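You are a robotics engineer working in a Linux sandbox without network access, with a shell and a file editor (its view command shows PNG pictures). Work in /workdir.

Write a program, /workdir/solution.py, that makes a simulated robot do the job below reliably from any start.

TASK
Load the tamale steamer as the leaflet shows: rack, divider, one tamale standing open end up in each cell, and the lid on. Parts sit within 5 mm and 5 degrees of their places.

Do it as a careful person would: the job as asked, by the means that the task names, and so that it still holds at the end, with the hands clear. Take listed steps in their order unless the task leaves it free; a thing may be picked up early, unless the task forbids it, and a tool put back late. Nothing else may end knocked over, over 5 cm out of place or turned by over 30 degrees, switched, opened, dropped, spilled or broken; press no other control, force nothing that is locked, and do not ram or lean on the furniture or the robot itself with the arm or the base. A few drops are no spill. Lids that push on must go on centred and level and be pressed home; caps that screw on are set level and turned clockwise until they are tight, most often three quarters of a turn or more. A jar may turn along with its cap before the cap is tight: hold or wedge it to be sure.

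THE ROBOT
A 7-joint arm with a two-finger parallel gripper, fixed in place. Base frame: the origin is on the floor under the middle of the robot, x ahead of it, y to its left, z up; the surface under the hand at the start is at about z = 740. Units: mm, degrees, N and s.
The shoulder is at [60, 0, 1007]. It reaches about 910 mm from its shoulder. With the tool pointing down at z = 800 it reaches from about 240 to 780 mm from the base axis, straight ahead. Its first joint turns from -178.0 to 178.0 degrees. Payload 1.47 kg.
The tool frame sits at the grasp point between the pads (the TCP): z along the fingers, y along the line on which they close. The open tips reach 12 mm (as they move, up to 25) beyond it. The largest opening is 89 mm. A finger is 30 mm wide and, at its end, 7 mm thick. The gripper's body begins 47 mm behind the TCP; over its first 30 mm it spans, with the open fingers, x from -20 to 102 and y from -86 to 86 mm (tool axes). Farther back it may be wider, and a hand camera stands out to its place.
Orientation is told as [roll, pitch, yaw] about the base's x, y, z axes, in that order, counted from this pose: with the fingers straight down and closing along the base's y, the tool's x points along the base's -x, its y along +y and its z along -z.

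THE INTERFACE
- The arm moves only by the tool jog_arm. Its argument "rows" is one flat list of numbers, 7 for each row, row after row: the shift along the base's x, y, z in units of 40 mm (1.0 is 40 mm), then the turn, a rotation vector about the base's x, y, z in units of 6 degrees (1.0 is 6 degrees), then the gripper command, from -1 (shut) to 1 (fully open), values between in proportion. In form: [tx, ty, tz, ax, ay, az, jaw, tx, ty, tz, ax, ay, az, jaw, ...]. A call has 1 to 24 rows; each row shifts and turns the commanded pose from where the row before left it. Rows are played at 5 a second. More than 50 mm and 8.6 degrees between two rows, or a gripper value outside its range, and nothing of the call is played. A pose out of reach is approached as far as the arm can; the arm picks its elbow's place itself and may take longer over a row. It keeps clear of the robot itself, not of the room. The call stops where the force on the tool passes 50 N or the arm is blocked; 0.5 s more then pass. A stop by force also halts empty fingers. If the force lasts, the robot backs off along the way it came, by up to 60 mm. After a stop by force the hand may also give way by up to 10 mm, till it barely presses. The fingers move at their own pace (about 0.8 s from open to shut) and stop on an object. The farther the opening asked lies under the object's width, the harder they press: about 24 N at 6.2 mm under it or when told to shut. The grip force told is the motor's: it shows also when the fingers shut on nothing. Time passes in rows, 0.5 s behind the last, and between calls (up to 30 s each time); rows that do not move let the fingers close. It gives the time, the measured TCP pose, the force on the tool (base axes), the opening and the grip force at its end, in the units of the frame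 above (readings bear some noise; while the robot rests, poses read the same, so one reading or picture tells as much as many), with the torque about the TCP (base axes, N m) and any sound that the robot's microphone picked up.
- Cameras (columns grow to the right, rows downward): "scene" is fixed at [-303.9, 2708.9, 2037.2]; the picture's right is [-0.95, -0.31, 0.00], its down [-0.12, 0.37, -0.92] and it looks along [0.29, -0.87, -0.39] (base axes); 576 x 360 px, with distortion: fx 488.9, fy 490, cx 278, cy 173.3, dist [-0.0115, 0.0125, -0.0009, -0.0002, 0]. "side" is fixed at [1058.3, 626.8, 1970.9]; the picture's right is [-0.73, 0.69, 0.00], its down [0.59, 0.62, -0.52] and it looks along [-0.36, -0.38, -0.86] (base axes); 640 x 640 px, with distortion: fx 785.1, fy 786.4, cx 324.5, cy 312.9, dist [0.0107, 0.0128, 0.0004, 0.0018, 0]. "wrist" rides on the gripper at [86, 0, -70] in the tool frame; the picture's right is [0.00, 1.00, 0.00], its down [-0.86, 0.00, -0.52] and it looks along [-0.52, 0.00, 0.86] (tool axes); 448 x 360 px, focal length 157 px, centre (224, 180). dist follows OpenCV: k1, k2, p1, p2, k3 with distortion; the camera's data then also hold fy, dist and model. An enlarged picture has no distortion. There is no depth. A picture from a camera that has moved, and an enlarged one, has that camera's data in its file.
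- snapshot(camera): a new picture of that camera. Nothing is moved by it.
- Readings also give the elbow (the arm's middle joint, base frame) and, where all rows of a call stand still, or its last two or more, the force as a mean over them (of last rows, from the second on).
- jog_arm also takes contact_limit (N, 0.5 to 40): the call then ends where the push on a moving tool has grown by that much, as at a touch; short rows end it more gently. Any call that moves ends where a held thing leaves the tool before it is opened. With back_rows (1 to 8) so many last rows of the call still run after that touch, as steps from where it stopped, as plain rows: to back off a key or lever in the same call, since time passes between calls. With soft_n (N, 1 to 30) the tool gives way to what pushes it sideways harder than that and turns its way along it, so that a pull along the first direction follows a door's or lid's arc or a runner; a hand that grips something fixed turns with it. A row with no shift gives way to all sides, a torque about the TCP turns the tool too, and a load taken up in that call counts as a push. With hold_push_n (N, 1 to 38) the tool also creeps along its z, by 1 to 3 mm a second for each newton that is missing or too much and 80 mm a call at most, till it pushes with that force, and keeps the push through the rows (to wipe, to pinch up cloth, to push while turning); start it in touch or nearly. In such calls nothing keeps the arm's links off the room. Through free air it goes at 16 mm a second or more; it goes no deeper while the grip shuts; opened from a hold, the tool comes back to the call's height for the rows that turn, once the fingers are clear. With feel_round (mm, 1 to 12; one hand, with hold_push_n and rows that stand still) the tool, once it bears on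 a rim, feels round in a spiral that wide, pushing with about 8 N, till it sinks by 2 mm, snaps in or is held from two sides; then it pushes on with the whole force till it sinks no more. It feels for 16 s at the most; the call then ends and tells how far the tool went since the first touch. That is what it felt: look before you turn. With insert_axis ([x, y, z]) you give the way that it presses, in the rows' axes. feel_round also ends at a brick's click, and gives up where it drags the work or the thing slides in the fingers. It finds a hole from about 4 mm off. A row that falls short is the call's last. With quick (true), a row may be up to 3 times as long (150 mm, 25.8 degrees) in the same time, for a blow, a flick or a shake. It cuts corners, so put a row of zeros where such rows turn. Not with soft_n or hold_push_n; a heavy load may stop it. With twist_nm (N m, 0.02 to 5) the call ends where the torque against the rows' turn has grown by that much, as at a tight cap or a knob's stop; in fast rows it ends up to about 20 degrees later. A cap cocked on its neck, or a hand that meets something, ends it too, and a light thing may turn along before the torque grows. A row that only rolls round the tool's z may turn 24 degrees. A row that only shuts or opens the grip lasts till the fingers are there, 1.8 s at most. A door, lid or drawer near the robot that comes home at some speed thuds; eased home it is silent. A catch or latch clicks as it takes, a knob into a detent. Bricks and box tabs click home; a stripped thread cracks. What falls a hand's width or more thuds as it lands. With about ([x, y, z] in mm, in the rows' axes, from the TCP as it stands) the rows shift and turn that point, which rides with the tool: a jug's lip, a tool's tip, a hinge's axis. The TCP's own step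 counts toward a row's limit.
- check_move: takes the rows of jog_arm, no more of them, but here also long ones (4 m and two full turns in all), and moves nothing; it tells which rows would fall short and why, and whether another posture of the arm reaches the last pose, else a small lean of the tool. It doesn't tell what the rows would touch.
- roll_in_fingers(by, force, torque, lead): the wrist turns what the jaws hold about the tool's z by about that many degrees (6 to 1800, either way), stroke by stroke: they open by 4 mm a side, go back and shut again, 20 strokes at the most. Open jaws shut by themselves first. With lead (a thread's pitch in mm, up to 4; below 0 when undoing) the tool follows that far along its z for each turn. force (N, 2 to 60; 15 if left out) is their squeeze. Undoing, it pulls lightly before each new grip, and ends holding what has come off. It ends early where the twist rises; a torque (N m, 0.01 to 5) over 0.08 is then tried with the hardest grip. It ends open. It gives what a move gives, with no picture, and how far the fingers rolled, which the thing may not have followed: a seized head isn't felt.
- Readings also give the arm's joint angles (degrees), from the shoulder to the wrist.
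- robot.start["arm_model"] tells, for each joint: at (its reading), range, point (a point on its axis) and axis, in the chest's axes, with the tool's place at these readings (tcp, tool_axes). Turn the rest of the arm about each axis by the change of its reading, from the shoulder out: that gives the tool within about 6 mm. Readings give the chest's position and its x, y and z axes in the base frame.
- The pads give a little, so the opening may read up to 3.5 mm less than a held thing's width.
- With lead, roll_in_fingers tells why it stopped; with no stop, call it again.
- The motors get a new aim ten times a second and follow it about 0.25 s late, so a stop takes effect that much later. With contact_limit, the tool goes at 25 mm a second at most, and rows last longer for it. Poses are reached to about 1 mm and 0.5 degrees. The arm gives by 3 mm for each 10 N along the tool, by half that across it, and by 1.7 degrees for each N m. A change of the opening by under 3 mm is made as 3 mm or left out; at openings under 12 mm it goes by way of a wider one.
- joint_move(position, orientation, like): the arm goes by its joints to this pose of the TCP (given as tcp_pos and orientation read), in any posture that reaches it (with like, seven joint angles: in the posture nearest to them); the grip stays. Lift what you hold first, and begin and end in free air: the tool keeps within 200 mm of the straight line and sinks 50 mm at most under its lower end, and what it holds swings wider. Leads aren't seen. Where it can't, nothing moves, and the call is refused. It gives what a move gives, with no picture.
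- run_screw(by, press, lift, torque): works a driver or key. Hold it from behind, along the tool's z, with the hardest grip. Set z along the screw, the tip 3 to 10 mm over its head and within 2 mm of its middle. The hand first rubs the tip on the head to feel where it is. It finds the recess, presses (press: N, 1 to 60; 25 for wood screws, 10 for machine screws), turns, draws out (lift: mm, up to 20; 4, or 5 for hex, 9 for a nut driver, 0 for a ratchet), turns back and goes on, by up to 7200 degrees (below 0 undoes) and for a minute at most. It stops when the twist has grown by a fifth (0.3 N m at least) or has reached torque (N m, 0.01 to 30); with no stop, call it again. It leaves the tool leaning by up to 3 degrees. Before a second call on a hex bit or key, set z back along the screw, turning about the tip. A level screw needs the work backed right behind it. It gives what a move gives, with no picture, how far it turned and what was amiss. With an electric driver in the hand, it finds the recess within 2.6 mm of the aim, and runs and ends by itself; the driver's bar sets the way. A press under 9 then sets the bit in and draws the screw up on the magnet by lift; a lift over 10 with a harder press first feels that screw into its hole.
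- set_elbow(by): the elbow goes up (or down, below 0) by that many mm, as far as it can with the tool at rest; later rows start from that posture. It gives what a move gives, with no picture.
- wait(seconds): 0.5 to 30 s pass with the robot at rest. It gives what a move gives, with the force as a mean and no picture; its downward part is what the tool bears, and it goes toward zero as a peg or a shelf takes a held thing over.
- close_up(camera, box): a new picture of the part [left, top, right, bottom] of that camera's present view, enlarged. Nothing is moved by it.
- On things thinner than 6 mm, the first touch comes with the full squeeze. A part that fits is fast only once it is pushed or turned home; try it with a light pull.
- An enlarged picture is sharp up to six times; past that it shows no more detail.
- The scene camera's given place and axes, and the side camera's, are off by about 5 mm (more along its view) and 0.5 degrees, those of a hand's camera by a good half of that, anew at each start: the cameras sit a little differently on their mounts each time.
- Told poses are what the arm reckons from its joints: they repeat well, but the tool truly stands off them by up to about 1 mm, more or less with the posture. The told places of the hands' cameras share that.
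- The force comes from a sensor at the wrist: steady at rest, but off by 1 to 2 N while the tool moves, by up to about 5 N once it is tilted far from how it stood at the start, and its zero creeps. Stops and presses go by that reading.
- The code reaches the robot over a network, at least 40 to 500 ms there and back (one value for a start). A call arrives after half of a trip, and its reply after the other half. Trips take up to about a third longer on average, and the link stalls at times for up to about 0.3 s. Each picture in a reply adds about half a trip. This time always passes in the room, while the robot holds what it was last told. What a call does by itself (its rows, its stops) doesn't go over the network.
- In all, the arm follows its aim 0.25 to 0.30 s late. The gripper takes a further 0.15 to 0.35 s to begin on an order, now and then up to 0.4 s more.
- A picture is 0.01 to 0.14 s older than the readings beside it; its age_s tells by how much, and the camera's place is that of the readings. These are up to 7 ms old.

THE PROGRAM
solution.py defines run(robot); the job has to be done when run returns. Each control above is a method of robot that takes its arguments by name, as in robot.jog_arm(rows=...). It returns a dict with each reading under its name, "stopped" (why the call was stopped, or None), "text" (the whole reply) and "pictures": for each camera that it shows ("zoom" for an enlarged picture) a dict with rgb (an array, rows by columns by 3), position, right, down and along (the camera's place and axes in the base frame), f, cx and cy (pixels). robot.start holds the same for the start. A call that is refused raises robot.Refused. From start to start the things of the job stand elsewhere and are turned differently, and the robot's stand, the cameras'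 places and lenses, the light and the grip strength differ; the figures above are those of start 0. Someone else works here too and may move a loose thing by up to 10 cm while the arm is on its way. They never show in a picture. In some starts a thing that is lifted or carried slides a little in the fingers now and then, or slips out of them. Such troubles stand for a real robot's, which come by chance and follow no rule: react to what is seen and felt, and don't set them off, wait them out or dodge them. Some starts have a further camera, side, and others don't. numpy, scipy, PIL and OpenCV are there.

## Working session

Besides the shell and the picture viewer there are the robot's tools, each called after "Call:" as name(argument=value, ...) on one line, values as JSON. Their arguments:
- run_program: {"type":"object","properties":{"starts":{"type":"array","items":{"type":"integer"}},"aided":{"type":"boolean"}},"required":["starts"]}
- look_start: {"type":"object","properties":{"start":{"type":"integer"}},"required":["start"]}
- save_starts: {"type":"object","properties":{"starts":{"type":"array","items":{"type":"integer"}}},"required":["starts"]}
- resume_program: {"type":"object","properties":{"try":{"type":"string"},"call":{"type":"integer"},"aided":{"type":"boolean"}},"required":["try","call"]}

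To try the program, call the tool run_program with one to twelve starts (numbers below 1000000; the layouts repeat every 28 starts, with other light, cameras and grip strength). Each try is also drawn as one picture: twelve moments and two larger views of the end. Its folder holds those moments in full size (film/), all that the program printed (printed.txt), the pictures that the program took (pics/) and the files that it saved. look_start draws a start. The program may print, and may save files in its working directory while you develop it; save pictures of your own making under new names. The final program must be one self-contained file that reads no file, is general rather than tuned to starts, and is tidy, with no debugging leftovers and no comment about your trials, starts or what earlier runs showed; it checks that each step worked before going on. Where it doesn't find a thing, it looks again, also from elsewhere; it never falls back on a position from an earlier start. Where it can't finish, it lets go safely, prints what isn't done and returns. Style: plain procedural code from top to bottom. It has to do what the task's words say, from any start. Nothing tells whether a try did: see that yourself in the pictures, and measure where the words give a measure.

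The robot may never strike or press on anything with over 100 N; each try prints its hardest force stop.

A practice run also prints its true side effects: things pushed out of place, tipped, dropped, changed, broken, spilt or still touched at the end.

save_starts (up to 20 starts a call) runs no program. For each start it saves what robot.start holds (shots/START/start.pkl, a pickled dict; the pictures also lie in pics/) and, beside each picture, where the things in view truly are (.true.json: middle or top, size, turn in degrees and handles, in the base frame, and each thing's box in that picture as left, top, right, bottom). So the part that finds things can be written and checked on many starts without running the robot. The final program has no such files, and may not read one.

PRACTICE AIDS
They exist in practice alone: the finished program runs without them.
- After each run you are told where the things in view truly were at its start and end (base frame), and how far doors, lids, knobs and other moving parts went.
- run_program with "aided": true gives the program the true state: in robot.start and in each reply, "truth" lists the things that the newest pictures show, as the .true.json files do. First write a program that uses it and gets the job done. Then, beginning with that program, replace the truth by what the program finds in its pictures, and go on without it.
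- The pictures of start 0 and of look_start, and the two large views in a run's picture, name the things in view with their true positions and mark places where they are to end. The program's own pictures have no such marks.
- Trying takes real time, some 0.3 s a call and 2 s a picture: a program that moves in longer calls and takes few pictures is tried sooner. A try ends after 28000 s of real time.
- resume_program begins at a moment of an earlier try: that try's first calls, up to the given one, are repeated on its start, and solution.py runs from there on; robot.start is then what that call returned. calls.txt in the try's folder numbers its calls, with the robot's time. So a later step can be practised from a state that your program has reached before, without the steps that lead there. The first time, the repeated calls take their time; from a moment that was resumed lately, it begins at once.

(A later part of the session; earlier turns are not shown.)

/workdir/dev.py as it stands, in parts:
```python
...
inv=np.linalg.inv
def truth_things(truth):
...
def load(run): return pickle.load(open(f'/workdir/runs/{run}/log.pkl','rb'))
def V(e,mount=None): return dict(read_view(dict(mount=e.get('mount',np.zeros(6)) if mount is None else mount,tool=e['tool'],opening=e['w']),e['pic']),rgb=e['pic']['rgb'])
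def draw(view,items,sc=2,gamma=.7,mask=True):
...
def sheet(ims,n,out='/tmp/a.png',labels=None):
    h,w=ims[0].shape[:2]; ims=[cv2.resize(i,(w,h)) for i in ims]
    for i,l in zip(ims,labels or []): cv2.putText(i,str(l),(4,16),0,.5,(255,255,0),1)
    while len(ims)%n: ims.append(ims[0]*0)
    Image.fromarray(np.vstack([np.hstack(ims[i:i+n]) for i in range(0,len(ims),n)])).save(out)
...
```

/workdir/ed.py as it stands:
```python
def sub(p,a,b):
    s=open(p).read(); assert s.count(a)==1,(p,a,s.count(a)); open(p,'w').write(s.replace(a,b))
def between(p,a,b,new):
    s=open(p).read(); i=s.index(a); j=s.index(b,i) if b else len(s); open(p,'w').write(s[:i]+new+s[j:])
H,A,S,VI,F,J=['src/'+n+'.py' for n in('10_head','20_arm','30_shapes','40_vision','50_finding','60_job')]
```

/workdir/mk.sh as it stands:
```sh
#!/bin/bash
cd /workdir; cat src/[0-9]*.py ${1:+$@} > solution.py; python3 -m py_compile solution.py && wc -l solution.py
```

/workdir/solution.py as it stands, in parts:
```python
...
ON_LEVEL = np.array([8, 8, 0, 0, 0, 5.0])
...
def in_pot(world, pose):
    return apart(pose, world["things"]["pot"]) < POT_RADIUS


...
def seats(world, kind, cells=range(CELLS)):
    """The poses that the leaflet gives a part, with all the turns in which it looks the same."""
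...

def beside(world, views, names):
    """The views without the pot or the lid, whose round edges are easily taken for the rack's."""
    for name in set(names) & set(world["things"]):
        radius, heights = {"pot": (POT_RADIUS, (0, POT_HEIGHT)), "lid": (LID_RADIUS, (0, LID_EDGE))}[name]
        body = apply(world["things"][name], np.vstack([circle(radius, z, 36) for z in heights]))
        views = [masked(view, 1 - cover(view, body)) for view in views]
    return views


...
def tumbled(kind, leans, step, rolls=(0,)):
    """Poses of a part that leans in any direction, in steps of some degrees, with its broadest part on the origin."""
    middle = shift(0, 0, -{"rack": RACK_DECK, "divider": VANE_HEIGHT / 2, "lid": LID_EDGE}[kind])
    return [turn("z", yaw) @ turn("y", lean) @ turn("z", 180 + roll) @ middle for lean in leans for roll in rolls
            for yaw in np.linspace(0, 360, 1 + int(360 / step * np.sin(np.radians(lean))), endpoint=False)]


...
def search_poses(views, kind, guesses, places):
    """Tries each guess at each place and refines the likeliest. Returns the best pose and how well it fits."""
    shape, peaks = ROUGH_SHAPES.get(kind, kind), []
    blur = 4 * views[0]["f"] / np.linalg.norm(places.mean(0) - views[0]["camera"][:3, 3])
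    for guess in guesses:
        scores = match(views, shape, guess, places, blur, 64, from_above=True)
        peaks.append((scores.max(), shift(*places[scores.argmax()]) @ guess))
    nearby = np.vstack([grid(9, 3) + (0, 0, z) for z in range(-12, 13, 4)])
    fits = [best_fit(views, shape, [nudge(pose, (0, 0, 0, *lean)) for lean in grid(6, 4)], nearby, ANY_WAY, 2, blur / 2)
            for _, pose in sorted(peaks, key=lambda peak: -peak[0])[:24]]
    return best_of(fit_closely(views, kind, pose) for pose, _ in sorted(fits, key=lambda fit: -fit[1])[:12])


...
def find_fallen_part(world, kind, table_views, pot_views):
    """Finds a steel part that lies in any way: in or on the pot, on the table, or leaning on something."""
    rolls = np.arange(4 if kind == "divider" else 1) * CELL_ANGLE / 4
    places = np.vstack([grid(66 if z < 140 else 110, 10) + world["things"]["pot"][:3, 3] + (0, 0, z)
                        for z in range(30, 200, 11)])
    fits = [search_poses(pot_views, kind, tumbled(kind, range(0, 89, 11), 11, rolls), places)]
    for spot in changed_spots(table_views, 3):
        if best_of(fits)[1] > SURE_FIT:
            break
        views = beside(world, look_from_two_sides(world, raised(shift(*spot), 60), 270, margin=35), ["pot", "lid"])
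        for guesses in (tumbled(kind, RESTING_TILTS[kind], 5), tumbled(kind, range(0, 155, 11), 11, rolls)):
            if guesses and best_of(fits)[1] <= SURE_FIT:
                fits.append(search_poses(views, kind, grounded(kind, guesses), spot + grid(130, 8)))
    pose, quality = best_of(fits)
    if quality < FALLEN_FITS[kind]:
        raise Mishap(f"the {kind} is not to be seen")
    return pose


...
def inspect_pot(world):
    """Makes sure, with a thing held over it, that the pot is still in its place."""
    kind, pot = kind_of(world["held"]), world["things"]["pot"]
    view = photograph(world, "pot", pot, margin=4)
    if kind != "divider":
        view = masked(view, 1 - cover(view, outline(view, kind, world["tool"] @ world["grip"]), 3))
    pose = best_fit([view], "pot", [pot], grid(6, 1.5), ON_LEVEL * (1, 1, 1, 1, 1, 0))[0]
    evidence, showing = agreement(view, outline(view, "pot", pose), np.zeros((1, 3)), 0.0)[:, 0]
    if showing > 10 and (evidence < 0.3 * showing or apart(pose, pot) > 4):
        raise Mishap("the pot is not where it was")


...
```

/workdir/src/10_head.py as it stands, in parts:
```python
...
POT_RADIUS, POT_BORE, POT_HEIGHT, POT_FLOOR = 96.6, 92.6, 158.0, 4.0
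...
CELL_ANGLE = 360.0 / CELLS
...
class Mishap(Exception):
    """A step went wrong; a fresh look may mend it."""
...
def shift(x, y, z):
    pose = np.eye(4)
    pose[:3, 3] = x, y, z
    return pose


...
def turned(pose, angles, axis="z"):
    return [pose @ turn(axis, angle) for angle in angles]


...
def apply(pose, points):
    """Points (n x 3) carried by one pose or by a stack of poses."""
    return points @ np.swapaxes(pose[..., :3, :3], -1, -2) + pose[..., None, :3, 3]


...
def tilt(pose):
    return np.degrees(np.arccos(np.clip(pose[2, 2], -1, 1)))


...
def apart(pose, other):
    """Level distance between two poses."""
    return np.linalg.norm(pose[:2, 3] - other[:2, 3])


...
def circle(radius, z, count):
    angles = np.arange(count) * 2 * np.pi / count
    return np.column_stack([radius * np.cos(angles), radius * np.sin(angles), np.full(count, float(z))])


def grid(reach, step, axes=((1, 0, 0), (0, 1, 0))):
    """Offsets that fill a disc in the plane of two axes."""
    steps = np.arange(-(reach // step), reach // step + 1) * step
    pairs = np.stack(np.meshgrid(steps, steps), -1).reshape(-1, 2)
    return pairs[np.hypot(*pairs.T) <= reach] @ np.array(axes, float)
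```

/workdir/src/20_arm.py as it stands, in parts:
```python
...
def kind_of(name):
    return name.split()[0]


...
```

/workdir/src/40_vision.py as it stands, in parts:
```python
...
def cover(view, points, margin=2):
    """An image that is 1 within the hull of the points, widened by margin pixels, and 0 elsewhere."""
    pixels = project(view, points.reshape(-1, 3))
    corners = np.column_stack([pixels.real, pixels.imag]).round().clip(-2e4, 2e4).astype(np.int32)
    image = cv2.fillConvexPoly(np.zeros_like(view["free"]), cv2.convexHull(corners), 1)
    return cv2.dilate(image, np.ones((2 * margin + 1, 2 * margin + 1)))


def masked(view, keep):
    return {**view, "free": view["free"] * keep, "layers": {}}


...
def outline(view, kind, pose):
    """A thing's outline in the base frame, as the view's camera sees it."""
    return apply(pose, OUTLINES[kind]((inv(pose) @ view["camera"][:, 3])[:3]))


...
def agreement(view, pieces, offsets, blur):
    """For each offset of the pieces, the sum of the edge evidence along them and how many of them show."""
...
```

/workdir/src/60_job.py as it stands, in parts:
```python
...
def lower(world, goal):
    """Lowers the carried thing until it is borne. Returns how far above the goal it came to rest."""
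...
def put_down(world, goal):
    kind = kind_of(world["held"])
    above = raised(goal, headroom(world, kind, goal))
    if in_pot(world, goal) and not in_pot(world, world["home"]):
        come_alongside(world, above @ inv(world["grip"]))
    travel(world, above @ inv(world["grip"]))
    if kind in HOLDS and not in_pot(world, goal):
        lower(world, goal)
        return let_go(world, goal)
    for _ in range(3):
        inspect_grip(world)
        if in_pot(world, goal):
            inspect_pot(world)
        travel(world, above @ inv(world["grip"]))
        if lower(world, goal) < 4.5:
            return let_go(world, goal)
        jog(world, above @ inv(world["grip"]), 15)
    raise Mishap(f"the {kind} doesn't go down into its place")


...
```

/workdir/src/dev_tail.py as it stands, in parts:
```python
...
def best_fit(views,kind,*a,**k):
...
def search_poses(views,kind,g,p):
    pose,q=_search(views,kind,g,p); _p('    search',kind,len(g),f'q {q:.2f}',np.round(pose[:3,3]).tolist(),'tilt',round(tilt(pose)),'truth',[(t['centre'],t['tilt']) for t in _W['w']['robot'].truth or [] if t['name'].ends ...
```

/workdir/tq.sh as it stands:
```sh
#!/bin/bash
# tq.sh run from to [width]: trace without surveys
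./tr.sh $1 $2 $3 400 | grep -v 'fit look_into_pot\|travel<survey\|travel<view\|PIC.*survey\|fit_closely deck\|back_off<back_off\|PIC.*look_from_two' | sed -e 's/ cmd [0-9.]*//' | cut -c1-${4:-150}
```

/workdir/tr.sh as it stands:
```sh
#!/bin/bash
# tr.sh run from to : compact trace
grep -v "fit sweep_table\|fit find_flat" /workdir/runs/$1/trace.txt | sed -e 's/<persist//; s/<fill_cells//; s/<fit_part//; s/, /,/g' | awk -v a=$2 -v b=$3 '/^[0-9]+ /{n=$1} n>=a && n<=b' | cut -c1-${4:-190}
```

```bash
cd /workdir && cat > /tmp/e.py <<'E'
exec(open('ed.py').read())
sub(F,'''        peaks.append((scores.max(), shift(*places[scores.argmax()]) @ guess))
''','''        for _ in range(2):
            peaks.append((scores.max(), shift(*places[scores.argmax()]) @ guess))
            scores[np.linalg.norm(places - places[scores.argmax()], axis=1) < 45] = -1
''')
sub(F,'key=lambda peak: -peak[0])[:24]','key=lambda peak: -peak[0])[:30]')
E
python3 /tmp/e.py; export OMP_NUM_THREADS=1 && cat > /tmp/t.py <<'E'
exec(open('/workdir/dev.py').read())
for run,i,kind in (('018_start10',29,'rack'),('018_start10',40,'rack'),('018_start3',65,'rack'),('018_start3',93,'divider')):
    L=load(run); e=L[i]; pot=e['things']['pot']; views=[V(L[i]),V(L[i+1])]; t=time.time()
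    places = np.vstack([grid(66 if z < 140 else 110, 10) + pot[:3, 3] + (0, 0, z) for z in range(30, 200, 11)])
    G=tumbled(kind,range(0,89,11),11,np.arange(4 if kind == "divider" else 1) * CELL_ANGLE / 4)
    p,q=search_poses(views,kind,G,places); print(p[:3,3].round(),round(tilt(p)),round(float(q),2),time.time()-t)
E
python3 /tmp/t.py; ./mk.sh src/dev_tail.py
```

```text
[463. -78. 942.] 65 0.25 7.497291088104248
[454. -85. 934.] 65 0.26 7.50250506401062
[605.  72. 875.] 11 0.81 7.432933807373047
[605.  79. 894.] 7 0.69 20.45946192741394
1523 solution.py
```

Call:
run_program(starts=[28,34,35,40], aided=true)

```text
start 28: the program ran to its end; ended at 754 s after 409 calls; force stops 0; side effects: none; picture: runs/019_start28/film.png
truly, at the start (base frame, mm): steamer pot middle [524.0, 69.0, 819.0], turned -2.0 degrees; steamer rack middle [436.0, -146.0, 814.0], turned -96.0 degrees; steamer divider middle [703.0, -171.0, 796.0], turned -70.0 degrees; husk tamale middle [414.0, 470.0, 768.0], turned -85.0 degrees; husk tamale middle [420.0, 392.0, 768.0], turned -85.0 degrees; husk tamale middle [427.0, 314.0, 768.0], turned -85.0 degrees; husk tamale middle [434.0, 237.0, 768.0], turned -85.0 degrees; husk tamale middle [564.0, 444.0, 768.0], turned -85.0 degrees; husk tamale middle [571.0, 366.0, 768.0], turned -85.0 degrees; husk tamale middle [578.0, 288.0, 768.0], turned -85.0 degrees; steamer lid middle [480.0, -446.0, 766.0], turned 140.0 degrees; tamale board middle [499.0, 360.0, 746.0], turned -85.0 degrees
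truly, at the end (base frame, mm): steamer pot middle [524.0, 69.0, 819.0], turned -2.0 degrees; steamer lid middle [525.0, 71.0, 916.0], turned -160.0 degrees
Mishap: the rack slipped out of the fingers.
Mishap: the fingers touched something on their way to the tamale.
The steamer is loaded.

start 34: the program ran to its end; ended at 777 s after 429 calls; force stops 0; side effects: none; picture: runs/019_start34/film.png
truly, at the start (base frame, mm): steamer pot middle [493.0, 49.0, 819.0], turned -5.0 degrees; steamer rack middle [398.0, -212.0, 814.0], turned 15.0 degrees; steamer divider middle [643.0, -170.0, 796.0], turned -175.0 degrees; husk tamale middle [424.0, 465.0, 768.0], turned -91.0 degrees; husk tamale middle [423.0, 387.0, 768.0], turned -91.0 degrees; husk tamale middle [421.0, 309.0, 768.0], turned -91.0 degrees; husk tamale middle [420.0, 231.0, 768.0], turned -91.0 degrees; husk tamale middle [571.0, 424.0, 768.0], turned -91.0 degrees; husk tamale middle [570.0, 346.0, 768.0], turned -91.0 degrees; husk tamale middle [569.0, 268.0, 768.0], turned -91.0 degrees; steamer lid middle [491.0, -481.0, 766.0], turned 4.0 degrees
truly, at the end (base frame, mm): steamer pot middle [485.0, 43.0, 819.0], turned -1.0 degrees; steamer lid middle [486.0, 43.0, 916.0], turned 72.0 degrees
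Mishap: the pot is not where it was.
Mishap: the fingers touched something on their way to the tamale.
The steamer is loaded.

start 35: the program ran to its end; ended at 903 s after 504 calls; force stops 0; side effects: none; picture: runs/019_start35/film.png
truly, at the start (base frame, mm): steamer pot middle [494.0, -6.0, 819.0], turned 1.0 degrees; steamer rack middle [374.0, -229.0, 814.0], turned -90.0 degrees; steamer divider middle [654.0, -217.0, 796.0], turned -89.0 degrees; husk tamale middle [374.0, 407.0, 768.0], turned -80.0 degrees; husk tamale middle [388.0, 330.0, 768.0], turned -80.0 degrees; husk tamale middle [402.0, 254.0, 768.0], turned -80.0 degrees; husk tamale middle [416.0, 177.0, 768.0], turned -80.0 degrees; husk tamale middle [527.0, 395.0, 768.0], turned -80.0 degrees; husk tamale middle [541.0, 319.0, 768.0], turned -80.0 degrees; husk tamale middle [555.0, 242.0, 768.0], turned -80.0 degrees; steamer lid middle [447.0, -464.0, 766.0], turned -176.0 degrees
truly, at the end (base frame, mm): steamer pot middle [494.0, -6.0, 819.0], turned 1.0 degrees; steamer lid middle [494.0, -6.0, 916.0], turned -115.0 degrees
Mishap: the rack slipped out of the fingers.
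Mishap: the tamale slipped out of the fingers.
Mishap: the tamale slipped out of the fingers.
Mishap: the tamale slipped out of the fingers.
Mishap: the pot is not where it was.
The steamer is loaded.

start 40: the program ran to its end; ended at 652 s after 358 calls; force stops 0; side effects: none; picture: runs/019_start40/film.png
truly, at the start (base frame, mm): steamer pot middle [517.0, -40.0, 819.0], turned -3.0 degrees; husk tamale middle [492.0, 380.0, 768.0], turned -94.0 degrees; husk tamale middle [486.0, 302.0, 768.0], turned -94.0 degrees; husk tamale middle [481.0, 225.0, 768.0], turned -94.0 degrees; husk tamale middle [475.0, 147.0, 768.0], turned -94.0 degrees; husk tamale middle [636.0, 331.0, 768.0], turned -94.0 degrees; husk tamale middle [631.0, 253.0, 768.0], turned -94.0 degrees; husk tamale middle [625.0, 175.0, 768.0], turned -94.0 degrees; tamale board middle [558.0, 258.0, 746.0], turned -94.0 degrees
truly, at the end (base frame, mm): steamer pot middle [517.0, -40.0, 819.0], turned -3.0 degrees; steamer lid middle [517.0, -39.0, 916.0], turned 25.0 degrees
The steamer is loaded.
```

```bash
cd /workdir; for r in 28 34 35 40; do echo == $r; grep TRUE runs/019_start$r/trace.txt | tr '\n' ' '; echo; ./tq.sh 019_start$r 0 999 175 | grep -B5 -A3 MISHAP | grep -v "^--" | sed -e 's/ q \[[-0-9,]*\]//' | cut -c1-170; done
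```

```text
== 28
TRUE rack [2.2, 1.0] TRUE divider [3.0, 0.4] TRUE tamale 0 [3.6, -0.3, 0.0] TRUE tamale 1 [3.7, -0.9, 0.0] TRUE tamale 2 [1.4, 0.6, 0.0] TRUE tamale 3 [1.6, 0.0, 0.0] TRUE tamale 4 [0.4, -0.6, 0.0] TRUE tamale 5 [1.9, -1.1, 0.0] TRUE tamale 6 [2.8, -0.7, 0.0] 
33 62.5 jog<take_hold<pick_up [434.9,-146.8,881.9] [-0.1,-0.3,98.6] F [0.1,0.2,0.2] w 43.9 0.0 
34 PIC 14 inspect<take_hold<pick_up
    fit fit_closely rack q 0.71 [435.3,-145.8,740.0] err [-0.7,0.2,-0.0] yaw -0.4 tilt 0.3/0 0.1s
35 65.0 set_opening<take_hold<pick_up [434.9,-146.8,882.2] [-0.1,-0.3,98.6] F [0.2,0.2,0.2] w 14.0 27.7 
36 66.4 jog<pick_up<move [435.0,-147.1,931.8] [-0.2,-0.3,98.6] F [0.2,0.2,-0.2] w 0.0 23.0 stopped in row 4: the held thing left the tool; the comman
MISHAP the rack slipped out of the fingers
    plan rack ([525.0,71.0,744.0],'tilt',0,'lean',0) 1.1s
50 94.1 travel<move [436.9,-145.1,960.7] [-0.6,-0.3,179.9] F [0.1,0.1,0.0] w 88.8 0.0 
51 PIC 20 inspect<move
127 235.3 jog<travel<pick_up [464.2,317.2,857.6] [0.0,-20.0,-175.6] F [0.2,0.0,-0.4] w 43.2 0.1 
128 237.2 set_opening<pick_up<move [464.0,317.3,857.6] [0.0,-20.0,-175.6] F [0.2,0.2,-0.2] w 77.3 0.0 
129 240.8 jog<take_hold<pick_up [441.9,315.4,796.8] [0.1,-20.1,-175.7] F [0.4,0.1,-0.2] w 77.3 0.2 stopped in row 10: the force on the tool changed by
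130 242.2 set_opening<pick_up<move [442.7,315.8,797.7] [0.0,-20.0,-175.6] F [0.1,-0.1,-0.1] w 77.3 0.1 
131 243.8 jog<pick_up<move [464.7,317.2,858.7] [0.0,-19.8,-175.1] F [0.0,0.1,-0.5] w 77.3 0.1 
MISHAP the fingers touched something on their way to the tamale
    plan tamale 20 ([430.0,238.0,809.0],'tilt',0,'lean',70) 0.3s
145 270.3 travel<move [436.7,238.5,937.4] [-1.3,-20.2,171.2] F [0.2,0.3,-0.2] w 88.8 0.0 
146 271.5 travel<move [461.3,244.4,858.2] [-0.3,-20.0,169.2] F [0.3,0.2,0.1] w 88.8 0.1 
== 34
TRUE rack [1.4, 1.0] TRUE divider [1.6, 0.7] TRUE tamale 0 [1.1, -0.7, 0.0] TRUE tamale 1 [1.3, 0.1, 0.0] TRUE tamale 2 [2.3, -1.4, 0.0] TRUE tamale 3 [1.9, -1.0, 0.0] TRUE tamale 4 [2.5, -0.6, 0.0] TRUE tamale 5 [1.9, -1.1, 0.0] TRUE tamale 6 [2.5, -0.3, 0.0] 
208 PIC 52 inspect_grip<put_down<move
    fit inspect_grip tamale q 0.51 [438.1,83.7,974.7] err [0.1,-0.3,0.7] yaw -0.2 tilt 0.2/1 0.0s
    fit inspect_grip tamale q 0.51 [437.8,83.8,974.4] err [-0.2,-0.2,0.4] yaw -0.1 tilt 0.4/1 0.2s
209 PIC 53 inspect_pot<put_down<move
    fit inspect_pot pot q 0.40 [489.8,44.6,740.0] err [4.8,1.6,0.0] yaw -4.7 tilt 0.0/0 0.0s
MISHAP the pot is not where it was
211 378.5 travel<put_down<back_off [413.6,78.2,1060.7] [-0.1,-0.1,148.8] F [-0.3,-0.1,-1.4] w 30.8 4.5 
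212 380.9 travel<put_down<back_off [549.0,216.3,987.1] [-0.1,-0.3,-121.9] F [0.6,0.1,-1.6] w 30.8 4.0 
213 382.0 travel<put_down<back_off [578.7,228.9,904.1] [0.0,-0.2,-121.9] F [0.1,0.0,-0.9] w 30.8 3.9 
275 495.7 jog<travel<pick_up [461.8,465.3,857.4] [-0.2,-20.0,179.0] F [0.2,-0.8,0.2] w 42.4 0.0 
276 497.6 set_opening<pick_up<move [461.6,465.4,857.3] [-0.2,-20.0,179.1] F [0.3,-0.6,0.3] w 77.5 0.1 
277 501.0 jog<take_hold<pick_up [442.7,465.9,803.5] [-0.1,-20.0,179.1] F [0.3,-0.3,0.9] w 77.5 0.1 stopped in row 9: the force on the tool changed by a
278 502.3 set_opening<pick_up<move [443.0,465.8,803.7] [-0.1,-20.0,179.1] F [0.4,-0.3,0.6] w 77.5 0.1 
279 503.8 jog<pick_up<move [461.7,463.9,856.3] [-0.1,-20.0,179.0] F [0.3,-0.8,-0.3] w 77.5 0.1 
MISHAP the fingers touched something on their way to the tamale
    plan tamale 15 ([420.0,432.0,809.0],'tilt',0,'lean',70) 0.8s
293 530.2 travel<move [462.3,412.3,857.8] [0.2,-19.9,162.8] F [0.3,-1.1,-0.5] w 88.3 0.1 
294 PIC 77 inspect<move
== 35
TRUE rack [1.4, 0.0] TRUE divider [1.9, 0.4] TRUE tamale 0 [0.3, 1.7, 0.0] TRUE tamale 1 [1.3, 1.1, 0.0] TRUE tamale 2 [2.0, 0.6, 0.0] TRUE tamale 3 [1.0, 1.0, 0.0] TRUE tamale 4 [0.4, 1.4, 0.0] TRUE tamale 5 [1.2, -0.1, 0.0] TRUE tamale 6 [0.3, 1.3, 0.0] TRUE rack [1.4, 0.0] TRUE divider [1.9, 0.4] TRUE tamale 0 [0.3, 1.7, 0.0] TRUE tamale 1 [1.3, 1.1, 0.0] TRUE tamale 2 [2.0, 0.6, 0.0] TRUE tamale 3 [1.0, 1.0, 0.0] TRUE tamale 4 [0.4, 1.4, 0.0] TRUE tamale 5 [1.2, -0.1, 0.0] TRUE tamale 6 [0.3, 1.3, 0.0] 
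34 59.6 jog<take_hold<pick_up [372.4,-228.8,882.0] [-0.3,-0.1,89.8] F [0.6,0.1,0.1] w 43.7 0.0 
35 PIC 14 inspect<take_hold<pick_up
    fit fit_closely rack q 0.72 [373.3,-228.6,739.5] err [-0.7,0.4,-0.5] yaw -0.2 tilt 0.2/0 0.1s
36 61.8 set_opening<take_hold<pick_up [372.5,-228.8,882.1] [-0.3,0.0,89.8] F [0.6,0.1,0.3] w 14.0 27.8 
37 63.1 jog<pick_up<move [372.6,-228.7,932.9] [-0.4,0.0,89.8] F [0.4,0.1,0.2] w 0.0 22.8 stopped in row 4: the held thing left the tool; the commande
MISHAP the rack slipped out of the fingers
    plan rack ([493.0,-5.0,744.0],'tilt',0,'lean',0) 1.1s
51 89.6 travel<move [374.3,-230.0,963.0] [-0.2,-0.9,176.0] F [0.6,-0.1,0.1] w 88.8 0.0 
52 PIC 20 inspect<move
125 227.9 jog<take_hold<pick_up [411.5,174.3,854.6] [0.0,0.1,69.5] F [0.6,-0.1,0.5] w 62.8 0.0 
126 PIC 38 inspect<take_hold<pick_up
    fit inspect tamale q 0.37 [411.7,174.9,809.0] err [-0.3,0.9,0.0] yaw 2.4 tilt 0.0/0 0.1s
127 230.0 set_opening<pinch_gently<take_hold [411.5,174.1,854.7] [-0.1,0.1,69.5] F [0.9,0.0,0.8] w 30.8 4.7 
128 231.3 jog<pick_up<move [410.8,174.2,904.0] [-0.1,0.0,69.5] F [0.4,-0.1,0.5] w 28.8 0.0 stopped in row 4: the held thing left the tool; the comman
MISHAP the tamale slipped out of the fingers
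    fit find_stray_tamales tamale q 0.61 [413.7,173.8,807.0] err [0.7,-0.2,-2.0] yaw 1.9 tilt 0.7/0 4.6s
    fit find_stray_tamales tamale q 0.59 [413.5,173.6,806.7] err [0.5,-0.4,-2.3] yaw 1.2 tilt 0.5/0 0.3s
    fit find_stray_tamales tamale q 0.56 [413.2,173.9,809.0] err [0.2,-0.1,0.0] yaw 1.9 tilt 0.0/0 0.1s
    fit inspect tamale q 0.38 [412.9,174.7,809.0] err [-0.1,0.7,0.0] yaw 1.9 tilt 0.0/0 0.1s
155 285.8 set_opening<pinch_gently<take_hold [412.2,173.5,854.1] [0.1,0.1,69.6] F [0.7,-0.2,0.8] w 30.8 3.1 
156 287.7 set_opening<pinch_gently<take_hold [412.2,173.5,854.1] [0.1,0.1,69.6] F [0.5,-0.1,0.6] w 63.7 0.1 
157 289.5 set_opening<pinch_gently<take_hold [412.2,173.5,854.2] [0.1,0.0,69.6] F [0.6,-0.2,0.8] w 30.4 4.4 
158 290.9 jog<pick_up<move [412.2,173.3,904.5] [0.1,0.0,69.6] F [0.5,-0.3,0.5] w 28.8 0.2 stopped in row 4: the held thing left the tool; the command
MISHAP the tamale slipped out of the fingers
    fit find_stray_tamales tamale q 0.61 [410.4,174.7,806.2] err [-0.6,-0.3,-2.8] yaw -3.5 tilt 1.0/0 4.3s
    fit find_stray_tamales tamale q 0.62 [410.6,175.3,807.0] err [-0.4,0.3,-2.0] yaw 0.6 tilt 0.3/0 0.2s
    fit find_stray_tamales tamale q 0.63 [410.6,175.3,809.0] err [-0.4,0.3,0.0] yaw 1.4 tilt 0.0/0 0.0s
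313 574.9 jog<take_hold<pick_up [563.1,243.0,781.9] [0.1,-20.1,-169.9] F [0.6,-0.3,0.7] w 69.2 0.0 
314 PIC 85 inspect<take_hold<pick_up
    fit inspect tamale q 0.55 [555.1,241.8,768.9] err [0.1,-0.2,0.9] yaw 0.6 tilt 90.1/90 0.1s
315 576.9 set_opening<pinch_gently<take_hold [563.3,243.0,782.4] [0.1,-20.1,-169.9] F [0.5,-0.3,1.0] w 45.3 4.6 
316 578.4 jog<pick_up<move [562.6,242.6,832.5] [0.1,-20.1,-169.9] F [0.3,-0.3,0.5] w 43.2 0.0 stopped in row 4: the held thing left the tool; the comman
MISHAP the tamale slipped out of the fingers
    plan tamale 32 ([557.0,-4.0,827.0],'tilt',0,'lean',0) 0.1s
330 602.7 travel<move [556.0,-4.1,952.0] [0.0,-0.2,-172.6] F [0.5,-0.6,0.7] w 88.8 0.0 
331 PIC 91 inspect<move
464 PIC 122 inspect_grip<put_down<move
    fit inspect_grip lid q 0.31 [493.7,-7.5,933.6] err [-3.3,-0.5,3.6] yaw -0.0 tilt 0.4/0 0.0s
    fit inspect_grip lid q 0.65 [496.1,-7.1,934.0] err [-0.9,-0.1,4.0] yaw -0.0 tilt 1.7/0 0.1s
465 PIC 123 inspect_pot<put_down<move
    fit inspect_pot pot q 0.16 [496.8,-4.1,740.0] err [2.8,1.9,0.0] yaw 1.2 tilt 0.0/0 0.0s
MISHAP the pot is not where it was
467 844.1 travel<put_down<back_off [470.5,-5.5,1036.1] [-0.1,0.2,-177.8] F [0.5,-0.3,-1.0] w 33.6 28.3 
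468 845.9 travel<put_down<back_off [446.4,-462.5,848.2] [1.1,-1.1,124.9] F [0.9,-0.1,-0.9] w 33.6 28.2 
469 849.1 jog<lower<put_down [446.2,-462.2,805.1] [1.0,-1.1,125.1] F [0.8,-0.1,-0.9] w 33.6 27.9 
== 40
TRUE rack [0.0, 0.0] TRUE divider [1.0, 0.7] TRUE tamale 0 [1.3, -0.3, 0.0] TRUE tamale 1 [0.9, 0.1, 0.0] TRUE tamale 2 [2.8, 0.6, 0.0] TRUE tamale 3 [2.7, 0.0, 0.0] TRUE tamale 4 [0.2, -0.6, 0.0] TRUE tamale 5 [1.6, -0.1, 0.0] TRUE tamale 6 [0.7, -0.7, 0.0] 
```

```bash
cd /workdir && for d in runs/01[4-9]_*; do grep "fit look_into_pot pot" $d/trace.txt | python3 -c "
import sys,re,numpy as np
A=np.array([[float(x) for x in re.search(r'q ([\d.]+) \[([-\d.]+), ([-\d.]+).*err \[([-\d.]+), ([-\d.]+).*yaw ([-\d.]+)',l).groups()] for l in sys.stdin if 'err' in l]); print('$d',len(A),A.mean(0).round(2),A.std(0)[3:].round(2))"; done; echo; grep -h "jog<lower" runs/01[4-9]_*/trace.txt | awk '{c++; if ($0 ~ /stopped/) s++} END {print c,s}'; for d in runs/01[4-9]_*; do grep -B1 "set_opening<let_go<put_down" $d/trace.txt | grep "jog<lower" | grep -v stopped | cut -c1-170; done; grep -h "fit inspect_pot" runs/01[4-9]_*/trace.txt | awk '{print $5}' | sort -n | tr '\n' ' '
```

```text
runs/014_start12 12 [ 6.6000e-01  5.1702e+02 -3.9950e+01  2.0000e-02  5.0000e-02 -8.2000e-01] [0.09 0.12 0.19]
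runs/014_start2 1 [ 6.300e-01  4.242e+02  7.500e+00 -8.000e-01  5.000e-01 -3.000e-01] [0. 0. 0.]
runs/014_start4 12 [ 6.4000e-01  4.8563e+02  1.3030e+02  6.3000e-01  1.3000e+00 -4.5000e-01] [0.23 0.52 0.37]
runs/014_start5 8 [ 6.2000e-01  4.9111e+02  6.3460e+01 -8.9000e-01  4.6000e-01 -5.0000e-02] [0.11 0.34 1.09]
runs/015_start4 7 [ 6.7000e-01  4.8539e+02  1.3070e+02  3.9000e-01  1.7000e+00 -6.3000e-01] [0.1  0.19 0.1 ]
runs/015_start6 7 [  0.64 493.76  47.96   0.76  -1.04  -1.3 ] [0.48 0.75 0.15]
runs/015_start7 7 [ 7.00e-01  4.94e+02 -4.56e+00  0.00e+00  1.44e+00 -1.40e-01] [0.09 0.27 0.48]
runs/015_start9 7 [ 6.400e-01  5.844e+02 -1.260e+00  4.000e-01 -1.100e-01  2.100e-01] [0.19 0.69 0.46]
runs/016_start2 14 [ 6.4000e-01  4.2351e+02  1.2480e+01 -5.6000e-01 -2.0000e-02  1.1000e-01] [0.14 0.25 0.19]
runs/016_start4 7 [ 6.6000e-01  4.8491e+02  1.3171e+02 -9.0000e-02  1.8600e+00 -5.3000e-01] [0.36 0.39 0.2 ]
runs/016_start7 7 [ 6.7000e-01  4.9349e+02 -3.2400e+00  6.0000e-02  1.6100e+00 -4.1000e-01] [0.07 0.27 0.55]
runs/016_start9 7 [ 6.7000e-01  5.8416e+02 -1.9600e+00  1.6000e-01  4.0000e-02  2.7000e-01] [0.24 0.54 0.47]
runs/018_start10 12 [ 5.5000e-01  4.2734e+02  2.5370e+01  1.0000e-02  7.0000e-01 -7.2000e-01] [0.6  0.58 0.9 ]
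runs/018_start3 9 [ 6.3000e-01  6.1104e+02  1.1019e+02 -9.6000e-01  1.9000e-01 -1.2000e-01] [0.12 0.47 0.56]
runs/018_start4 12 [  0.65 485.82 129.88   0.82   0.88  -0.51] [0.45 1.29 0.45]
runs/018_start9 18 [ 7.000e-01  5.844e+02 -1.540e+00  4.000e-01  4.600e-01 -1.300e-01] [0.21 0.5  0.32]
runs/019_start28 4 [ 6.2000e-01  5.2458e+02  7.1070e+01  5.7000e-01  2.0800e+00 -1.5000e-01] [0.15 0.18 0.15]
runs/019_start34 4 [ 6.1000e-01  4.8748e+02  4.5080e+01  4.8000e-01  5.7000e-01 -6.0000e-01] [0.31 0.3  0.12]
runs/019_start35 7 [ 6.4000e-01  4.9274e+02 -5.8400e+00 -1.2600e+00  1.6000e-01  8.9000e-01] [0.09 0.47 0.29]
runs/019_start40 2 [  0.68 517.7  -38.35   0.7    1.65   0.55] [0.1  0.15 0.35]

309 156
0.09 0.16 0.19 0.19 0.19 0.20 0.21 0.24 0.27 0.31 0.31 0.32 0.32 0.33 0.33 0.33 0.34 0.34 0.35 0.35 0.35 0.35 0.35 0.36 0.36 0.39 0.40 0.42 0.42 0.50 0.52 0.54 0.54 0.54 0.54 0.54 0.55 0.55 0.55 0.55 0.55 0.55 0.55 0.56 0.56 0.56 0.56 0.57 0.57 0.57 0.57 0.57 0.57 0.57 0.57 0.57 0.58 0.58 0.58 0.58 0.59 0.59 0.59 0.59 0.59 0.59 0.59 0.59 0.59 0.59 0.60 0.60 0.60 0.60 0.60 0.61 0.61 0.61 0.61 0.61 0.61 0.61 0.61 0.62 0.62 0.62 0.62 0.62 0.62 0.62 0.62 0.62 0.63 0.63 0.64 0.66 0.67 grep: runs/017_start4/trace.txt: No such file or directory
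<string>:3: RuntimeWarning: Mean of empty slice.
numpy/_core/_methods.py:144: RuntimeWarning: invalid value encountered in scalar divide
  ret = ret.dtype.type(ret / rcount)
numpy/_core/_methods.py:222: RuntimeWarning: Degrees of freedom <= 0 for slice
  ret = _var(a, axis=axis, dtype=dtype, out=out, ddof=ddof,
numpy/_core/_methods.py:180: RuntimeWarning: invalid value encountered in divide
  arrmean = um.true_divide(arrmean, div, out=arrmean,
numpy/_core/_methods.py:214: RuntimeWarning: invalid value encountered in scalar divide
  ret = ret.dtype.type(ret / rcount)
Traceback (most recent call last):
  File "<string>", line 3, in <module>
    A=np.array([[float(x) for x in re.search(r'q ([\d.]+) \[([-\d.]+), ([-\d.]+).*err \[([-\d.]+), ([-\d.]+).*yaw ([-\d.]+)',l).groups()] for l in sys.stdin if 'err' in l]); print('runs/017_start4',len(A),A.mean(0).round(2),A.std(0)[3:].round(2))
                                                                                                                                                                                                                                ~~~~~~~~^^^^
IndexError: invalid index to scalar variable.
grep: runs/017_start4/trace.txt: No such file or directory
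```

```bash
cd /workdir && export OMP_NUM_THREADS=1 && cat > /tmp/t.py <<'E'
exec(open('/workdir/dev.py').read())
ims=[];lab=[]
for run in ('019_start28','019_start34','019_start35','019_start40'):
    L=load(run)
    for e in L:
        if e['tag'].startswith('inspect_pot') and (e['held']=='lid' or e['n']==209):
            v=V(e); p=e['fits'][0][2]
            v=masked(v, 1 - cover(v, outline(v, kind_of(e['held']), e["tool"] @ e["grip"]), 3))
            ims.append(draw(v,[('pot',p)],1.2)); lab.append(f"{run} {e['n']} {agreement(v, outline(v, 'pot', p), np.zeros((1, 3)), 0.0)[:, 0]}")
sheet(ims,3,labels=lab)
E
python3 /tmp/t.py
```

```text
(no output)
```

View /tmp/a.png

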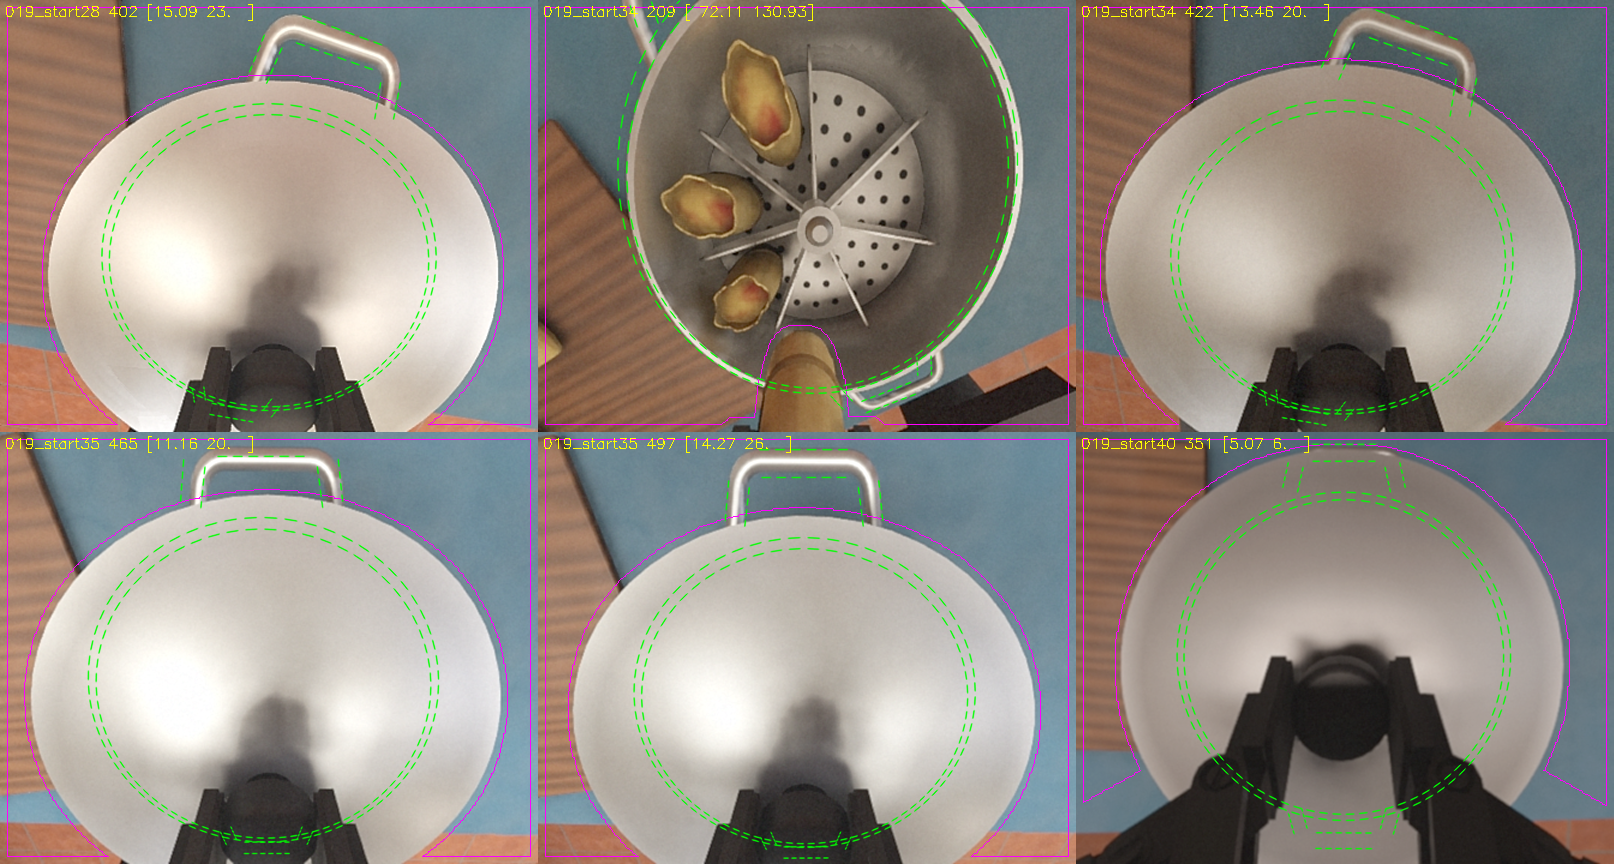

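```bash
cd /workdir && export OMP_NUM_THREADS=1 && cat > /tmp/t.py <<'E'
exec(open('/workdir/dev.py').read())
for run in sorted(glob.glob('/workdir/runs/01[4-9]_*')):
    run=run.split('/')[-1]
    try: L=load(run)
    except: continue
    out=[]
    for e in L:
        if e['tag'].startswith('inspect_pot'):
            v=V(e); pot=e['things']['pot']; k=kind_of(e['held']); T=truth_things(e['truth']).get('pot')
            if k!='divider': v=masked(v, 1 - cover(v, outline(v, k, e["tool"] @ e["grip"]), 3))
            a=best_fit([v],'pot',[pot],grid(2,1),np.array([1,1,0,0,0,.5]),blur=1.)[0]
            b=best_fit([v],'pot',turned(pot,(-6,-3,0,3,6)),grid(10,1.5),ON_LEVEL,blur=1.)[0]
            (ea,sa),(eb,sb)=[agreement(v, outline(v, 'pot', p), np.zeros((1, 3)), 0.0)[:, 0] for p in (a,b)]
            if T is not None and (ea/(sa+1)<.6 or apart(b,pot)>2.5 or apart(T,pot)>2.5): out.append(f"{k[:3]} true {apart(T,pot):.0f} a {ea/(sa+1):.2f}/{sa:.0f} b {eb/(sb+1):.2f}/{sb:.0f} d {apart(b,pot):.1f}")
    print(run,out)
    E=[e for e in L if 'look_into_pot' in e['tag'] and sum('tamale' in t['name'] and t['tilt']<3 and t['centre'][2]>820 for t in e['truth'])>=5]
    if E:
        T=truth_things(E[-1]['truth']); W={'things':T}; S=seats(W,'tamale')[::2]
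        print('   ',[ (lambda s:(inv(s)@p)[:2,3].round(1).tolist())(min(S,key=lambda s:apart(s,p))) for n,p in T.items() if 'tamale' in n and in_pot(W,p)], np.mean([ (lambda s:(p-s)[:2,3])(min(S,key=lambda s:apart(s,p))) for n,p in T.items() if 'tamale' in n and in_pot(W,p)],0))
E
python3 /tmp/t.py
```

```text
014_start12 ['div true 0 a 0.42/161 b 0.44/158 d 0.8']
014_start2 []
014_start4 ['div true 1 a 0.45/165 b 0.46/166 d 0.9']
014_start5 ['div true 1 a 0.43/161 b 0.46/159 d 0.8', 'lid true 1 a 0.62/24 b 0.72/22 d 4.9']
    [[0.5, 1.1], [-0.2, 1.3], [1.1, 1.2], [-0.7, -0.5], [-0.8, 1.2], [0.8, 0.9], [0.5, -1.9]] [-0.43  0.29]
015_start4 []
015_start6 []
015_start7 []
015_start9 []
016_start2 ['rac true 1 a 0.63/24 b 0.62/22 d 3.5', 'rac true 1 a 0.58/105 b 0.68/98 d 1.6', 'div true 1 a 0.45/166 b 0.44/167 d 0.8']
    [[0.9, -1.3], [-0.2, -0.7], [0.1, -1.8], [2.2, -0.0], [1.4, -0.3], [-0.9, 0.4]] [ 0.02 -0.73]
016_start4 []
016_start7 []
016_start9 []
018_start10 []
018_start3 ['div true 1 a 0.45/166 b 0.46/166 d 0.8']
018_start4 []
018_start9 []
019_start28 ['div true 2 a 0.41/164 b 0.40/163 d 1.4', 'lid true 2 a 0.72/24 b 0.71/22 d 5.1']
    [[0.0, -3.6], [1.5, -3.4], [1.3, 0.6], [1.0, 1.3], [-0.4, 0.1], [-1.9, -0.1], [-1.6, -2.3]] [1.   1.86]
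019_start34 ['div true 1 a 0.42/167 b 0.42/167 d 0.9', 'tam true 11 a 0.19/124 b 0.85/139 d 10.2', 'lid true 1 a 0.70/20 b 0.60/22 d 3.7']
    [[0.5, -1.0], [-0.9, -1.0], [1.2, -1.9], [0.0, -1.9], [1.2, -2.2], [1.2, -1.4], [-0.0, -2.5]] [ 0.14 -0.43]
019_start35 ['div true 1 a 0.43/167 b 0.41/168 d 0.5', 'lid true 1 a 0.57/18 b 0.62/20 d 6.1', 'lid true 1 a 0.69/26 b 0.56/26 d 4.0']
    [[-0.0, -0.3], [-0.9, 0.9], [-1.0, 1.8], [-1.0, -0.1], [-0.1, 0.4], [0.1, 1.2], [-0.0, 0.3]] [-0.29 -0.14]
019_start40 ['rac true 2 a 0.89/28 b 0.86/31 d 3.4', 'div true 2 a 0.47/164 b 0.47/164 d 1.2', 'lid true 2 a 0.73/4 b 0.74/6 d 3.4']
    [[0.5, -1.2], [0.9, -0.1], [2.5, -1.2], [2.2, -1.5], [-0.2, -0.2], [-1.4, -0.9], [-0.3, -0.6]] [0.57 0.57]
```

```bash
cd /workdir && cat > /tmp/e.py <<'E'
exec(open('ed.py').read())
sub(F,'''        for _ in range(2):
            peaks.append((scores.max(), shift(*places[scores.argmax()]) @ guess))
            scores[np.linalg.norm(places - places[scores.argmax()], axis=1) < 45] = -1
''','''        peaks.append((scores.max(), shift(*places[scores.argmax()]) @ guess))
''')
sub(F,'key=lambda peak: -peak[0])[:30]','key=lambda peak: -peak[0])[:24]')
sub(F,'''def beside(world''','''def off_rim(world, view):
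    """The view without the edges of the pot's rim."""
    outer, inner = [cover(view, apply(world["things"]["pot"], circle(radius, POT_HEIGHT, 72)), 0)
                    for radius in (POT_RADIUS + 3, POT_BORE - 3)]
    return {**masked(view, 1 - outer + inner), "edges": view["edges"] * (1 - outer + inner)[..., None]}


def beside(world''')
sub(F,'''    fits = [search_poses(pot_views, kind,''','''    pot_views = [off_rim(world, view) for view in pot_views]
    fits = [search_poses(pot_views, kind,''')
between(F,'''    pose = best_fit([view], "pot", [pot], grid(6, 1.5)''',None,'''    shares = []
    for reach in (2, 12):
        pose = best_fit([view], "pot", [pot], grid(reach, 1), ON_LEVEL * reach / 15, blur=1.0)[0]
        evidence, showing = agreement(view, outline(view, "pot", pose), np.zeros((1, 3)), 0.0)[:, 0]
        shares.append((evidence + 3) / (showing + 5))
    if shares[0] < max(0.3, shares[1] - 0.15):
        raise Mishap("the pot is not where it was")


''')
sub(J,'if lower(world, goal) < 4.5:','if -9 < lower(world, goal) < 4.5:')
E
python3 /tmp/e.py; export OMP_NUM_THREADS=1 && cat > /tmp/t.py <<'E'
exec(open('/workdir/dev.py').read())
for run,i,kind in (('018_start10',29,'rack'),('018_start10',40,'rack'),('018_start3',65,'rack'),('018_start3',93,'divider'),('018_start9',61,'rack')):
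    L=load(run); e=L[i]; pot=e['things']['pot']; views=[off_rim(e,V(L[k])) for k in (i,i+1)]; t=time.time()
    places = np.vstack([grid(66 if z < 140 else 110, 10) + pot[:3, 3] + (0, 0, z) for z in range(30, 200, 11)])
    G=tumbled(kind,range(0,89,11),11,np.arange(4 if kind == "divider" else 1) * CELL_ANGLE / 4)
    p,q=search_poses(views,kind,G,places); print(p[:3,3].round(),round(tilt(p)),round(float(q),2),time.time()-t)
n=0
for run in sorted(glob.glob('/workdir/runs/01[4-9]_*')):
    run=run.split('/')[-1]
    try: L=load(run)
    except: continue
    for e in L:
        if e['tag'].startswith('inspect_pot'):
            photograph=lambda *a,**k: V(e); n+=1
            try: inspect_pot(e)
            except Mishap: print(run,e['n'],e['held'],'moved')
print(n)
E
python3 /tmp/t.py; ./mk.sh src/dev_tail.py
```

```text
[499. -72. 872.] 0 0.73 6.0600481033325195
[454.  90. 910.] 62 0.22 5.527157783508301
[604.  72. 875.] 11 0.8 4.936905384063721
[605.  79. 894.] 7 0.71 11.721225261688232
[585.  -2. 740.] 0 0.78 4.859273195266724
019_start34 209 tamale 3 moved
97
1532 solution.py
```

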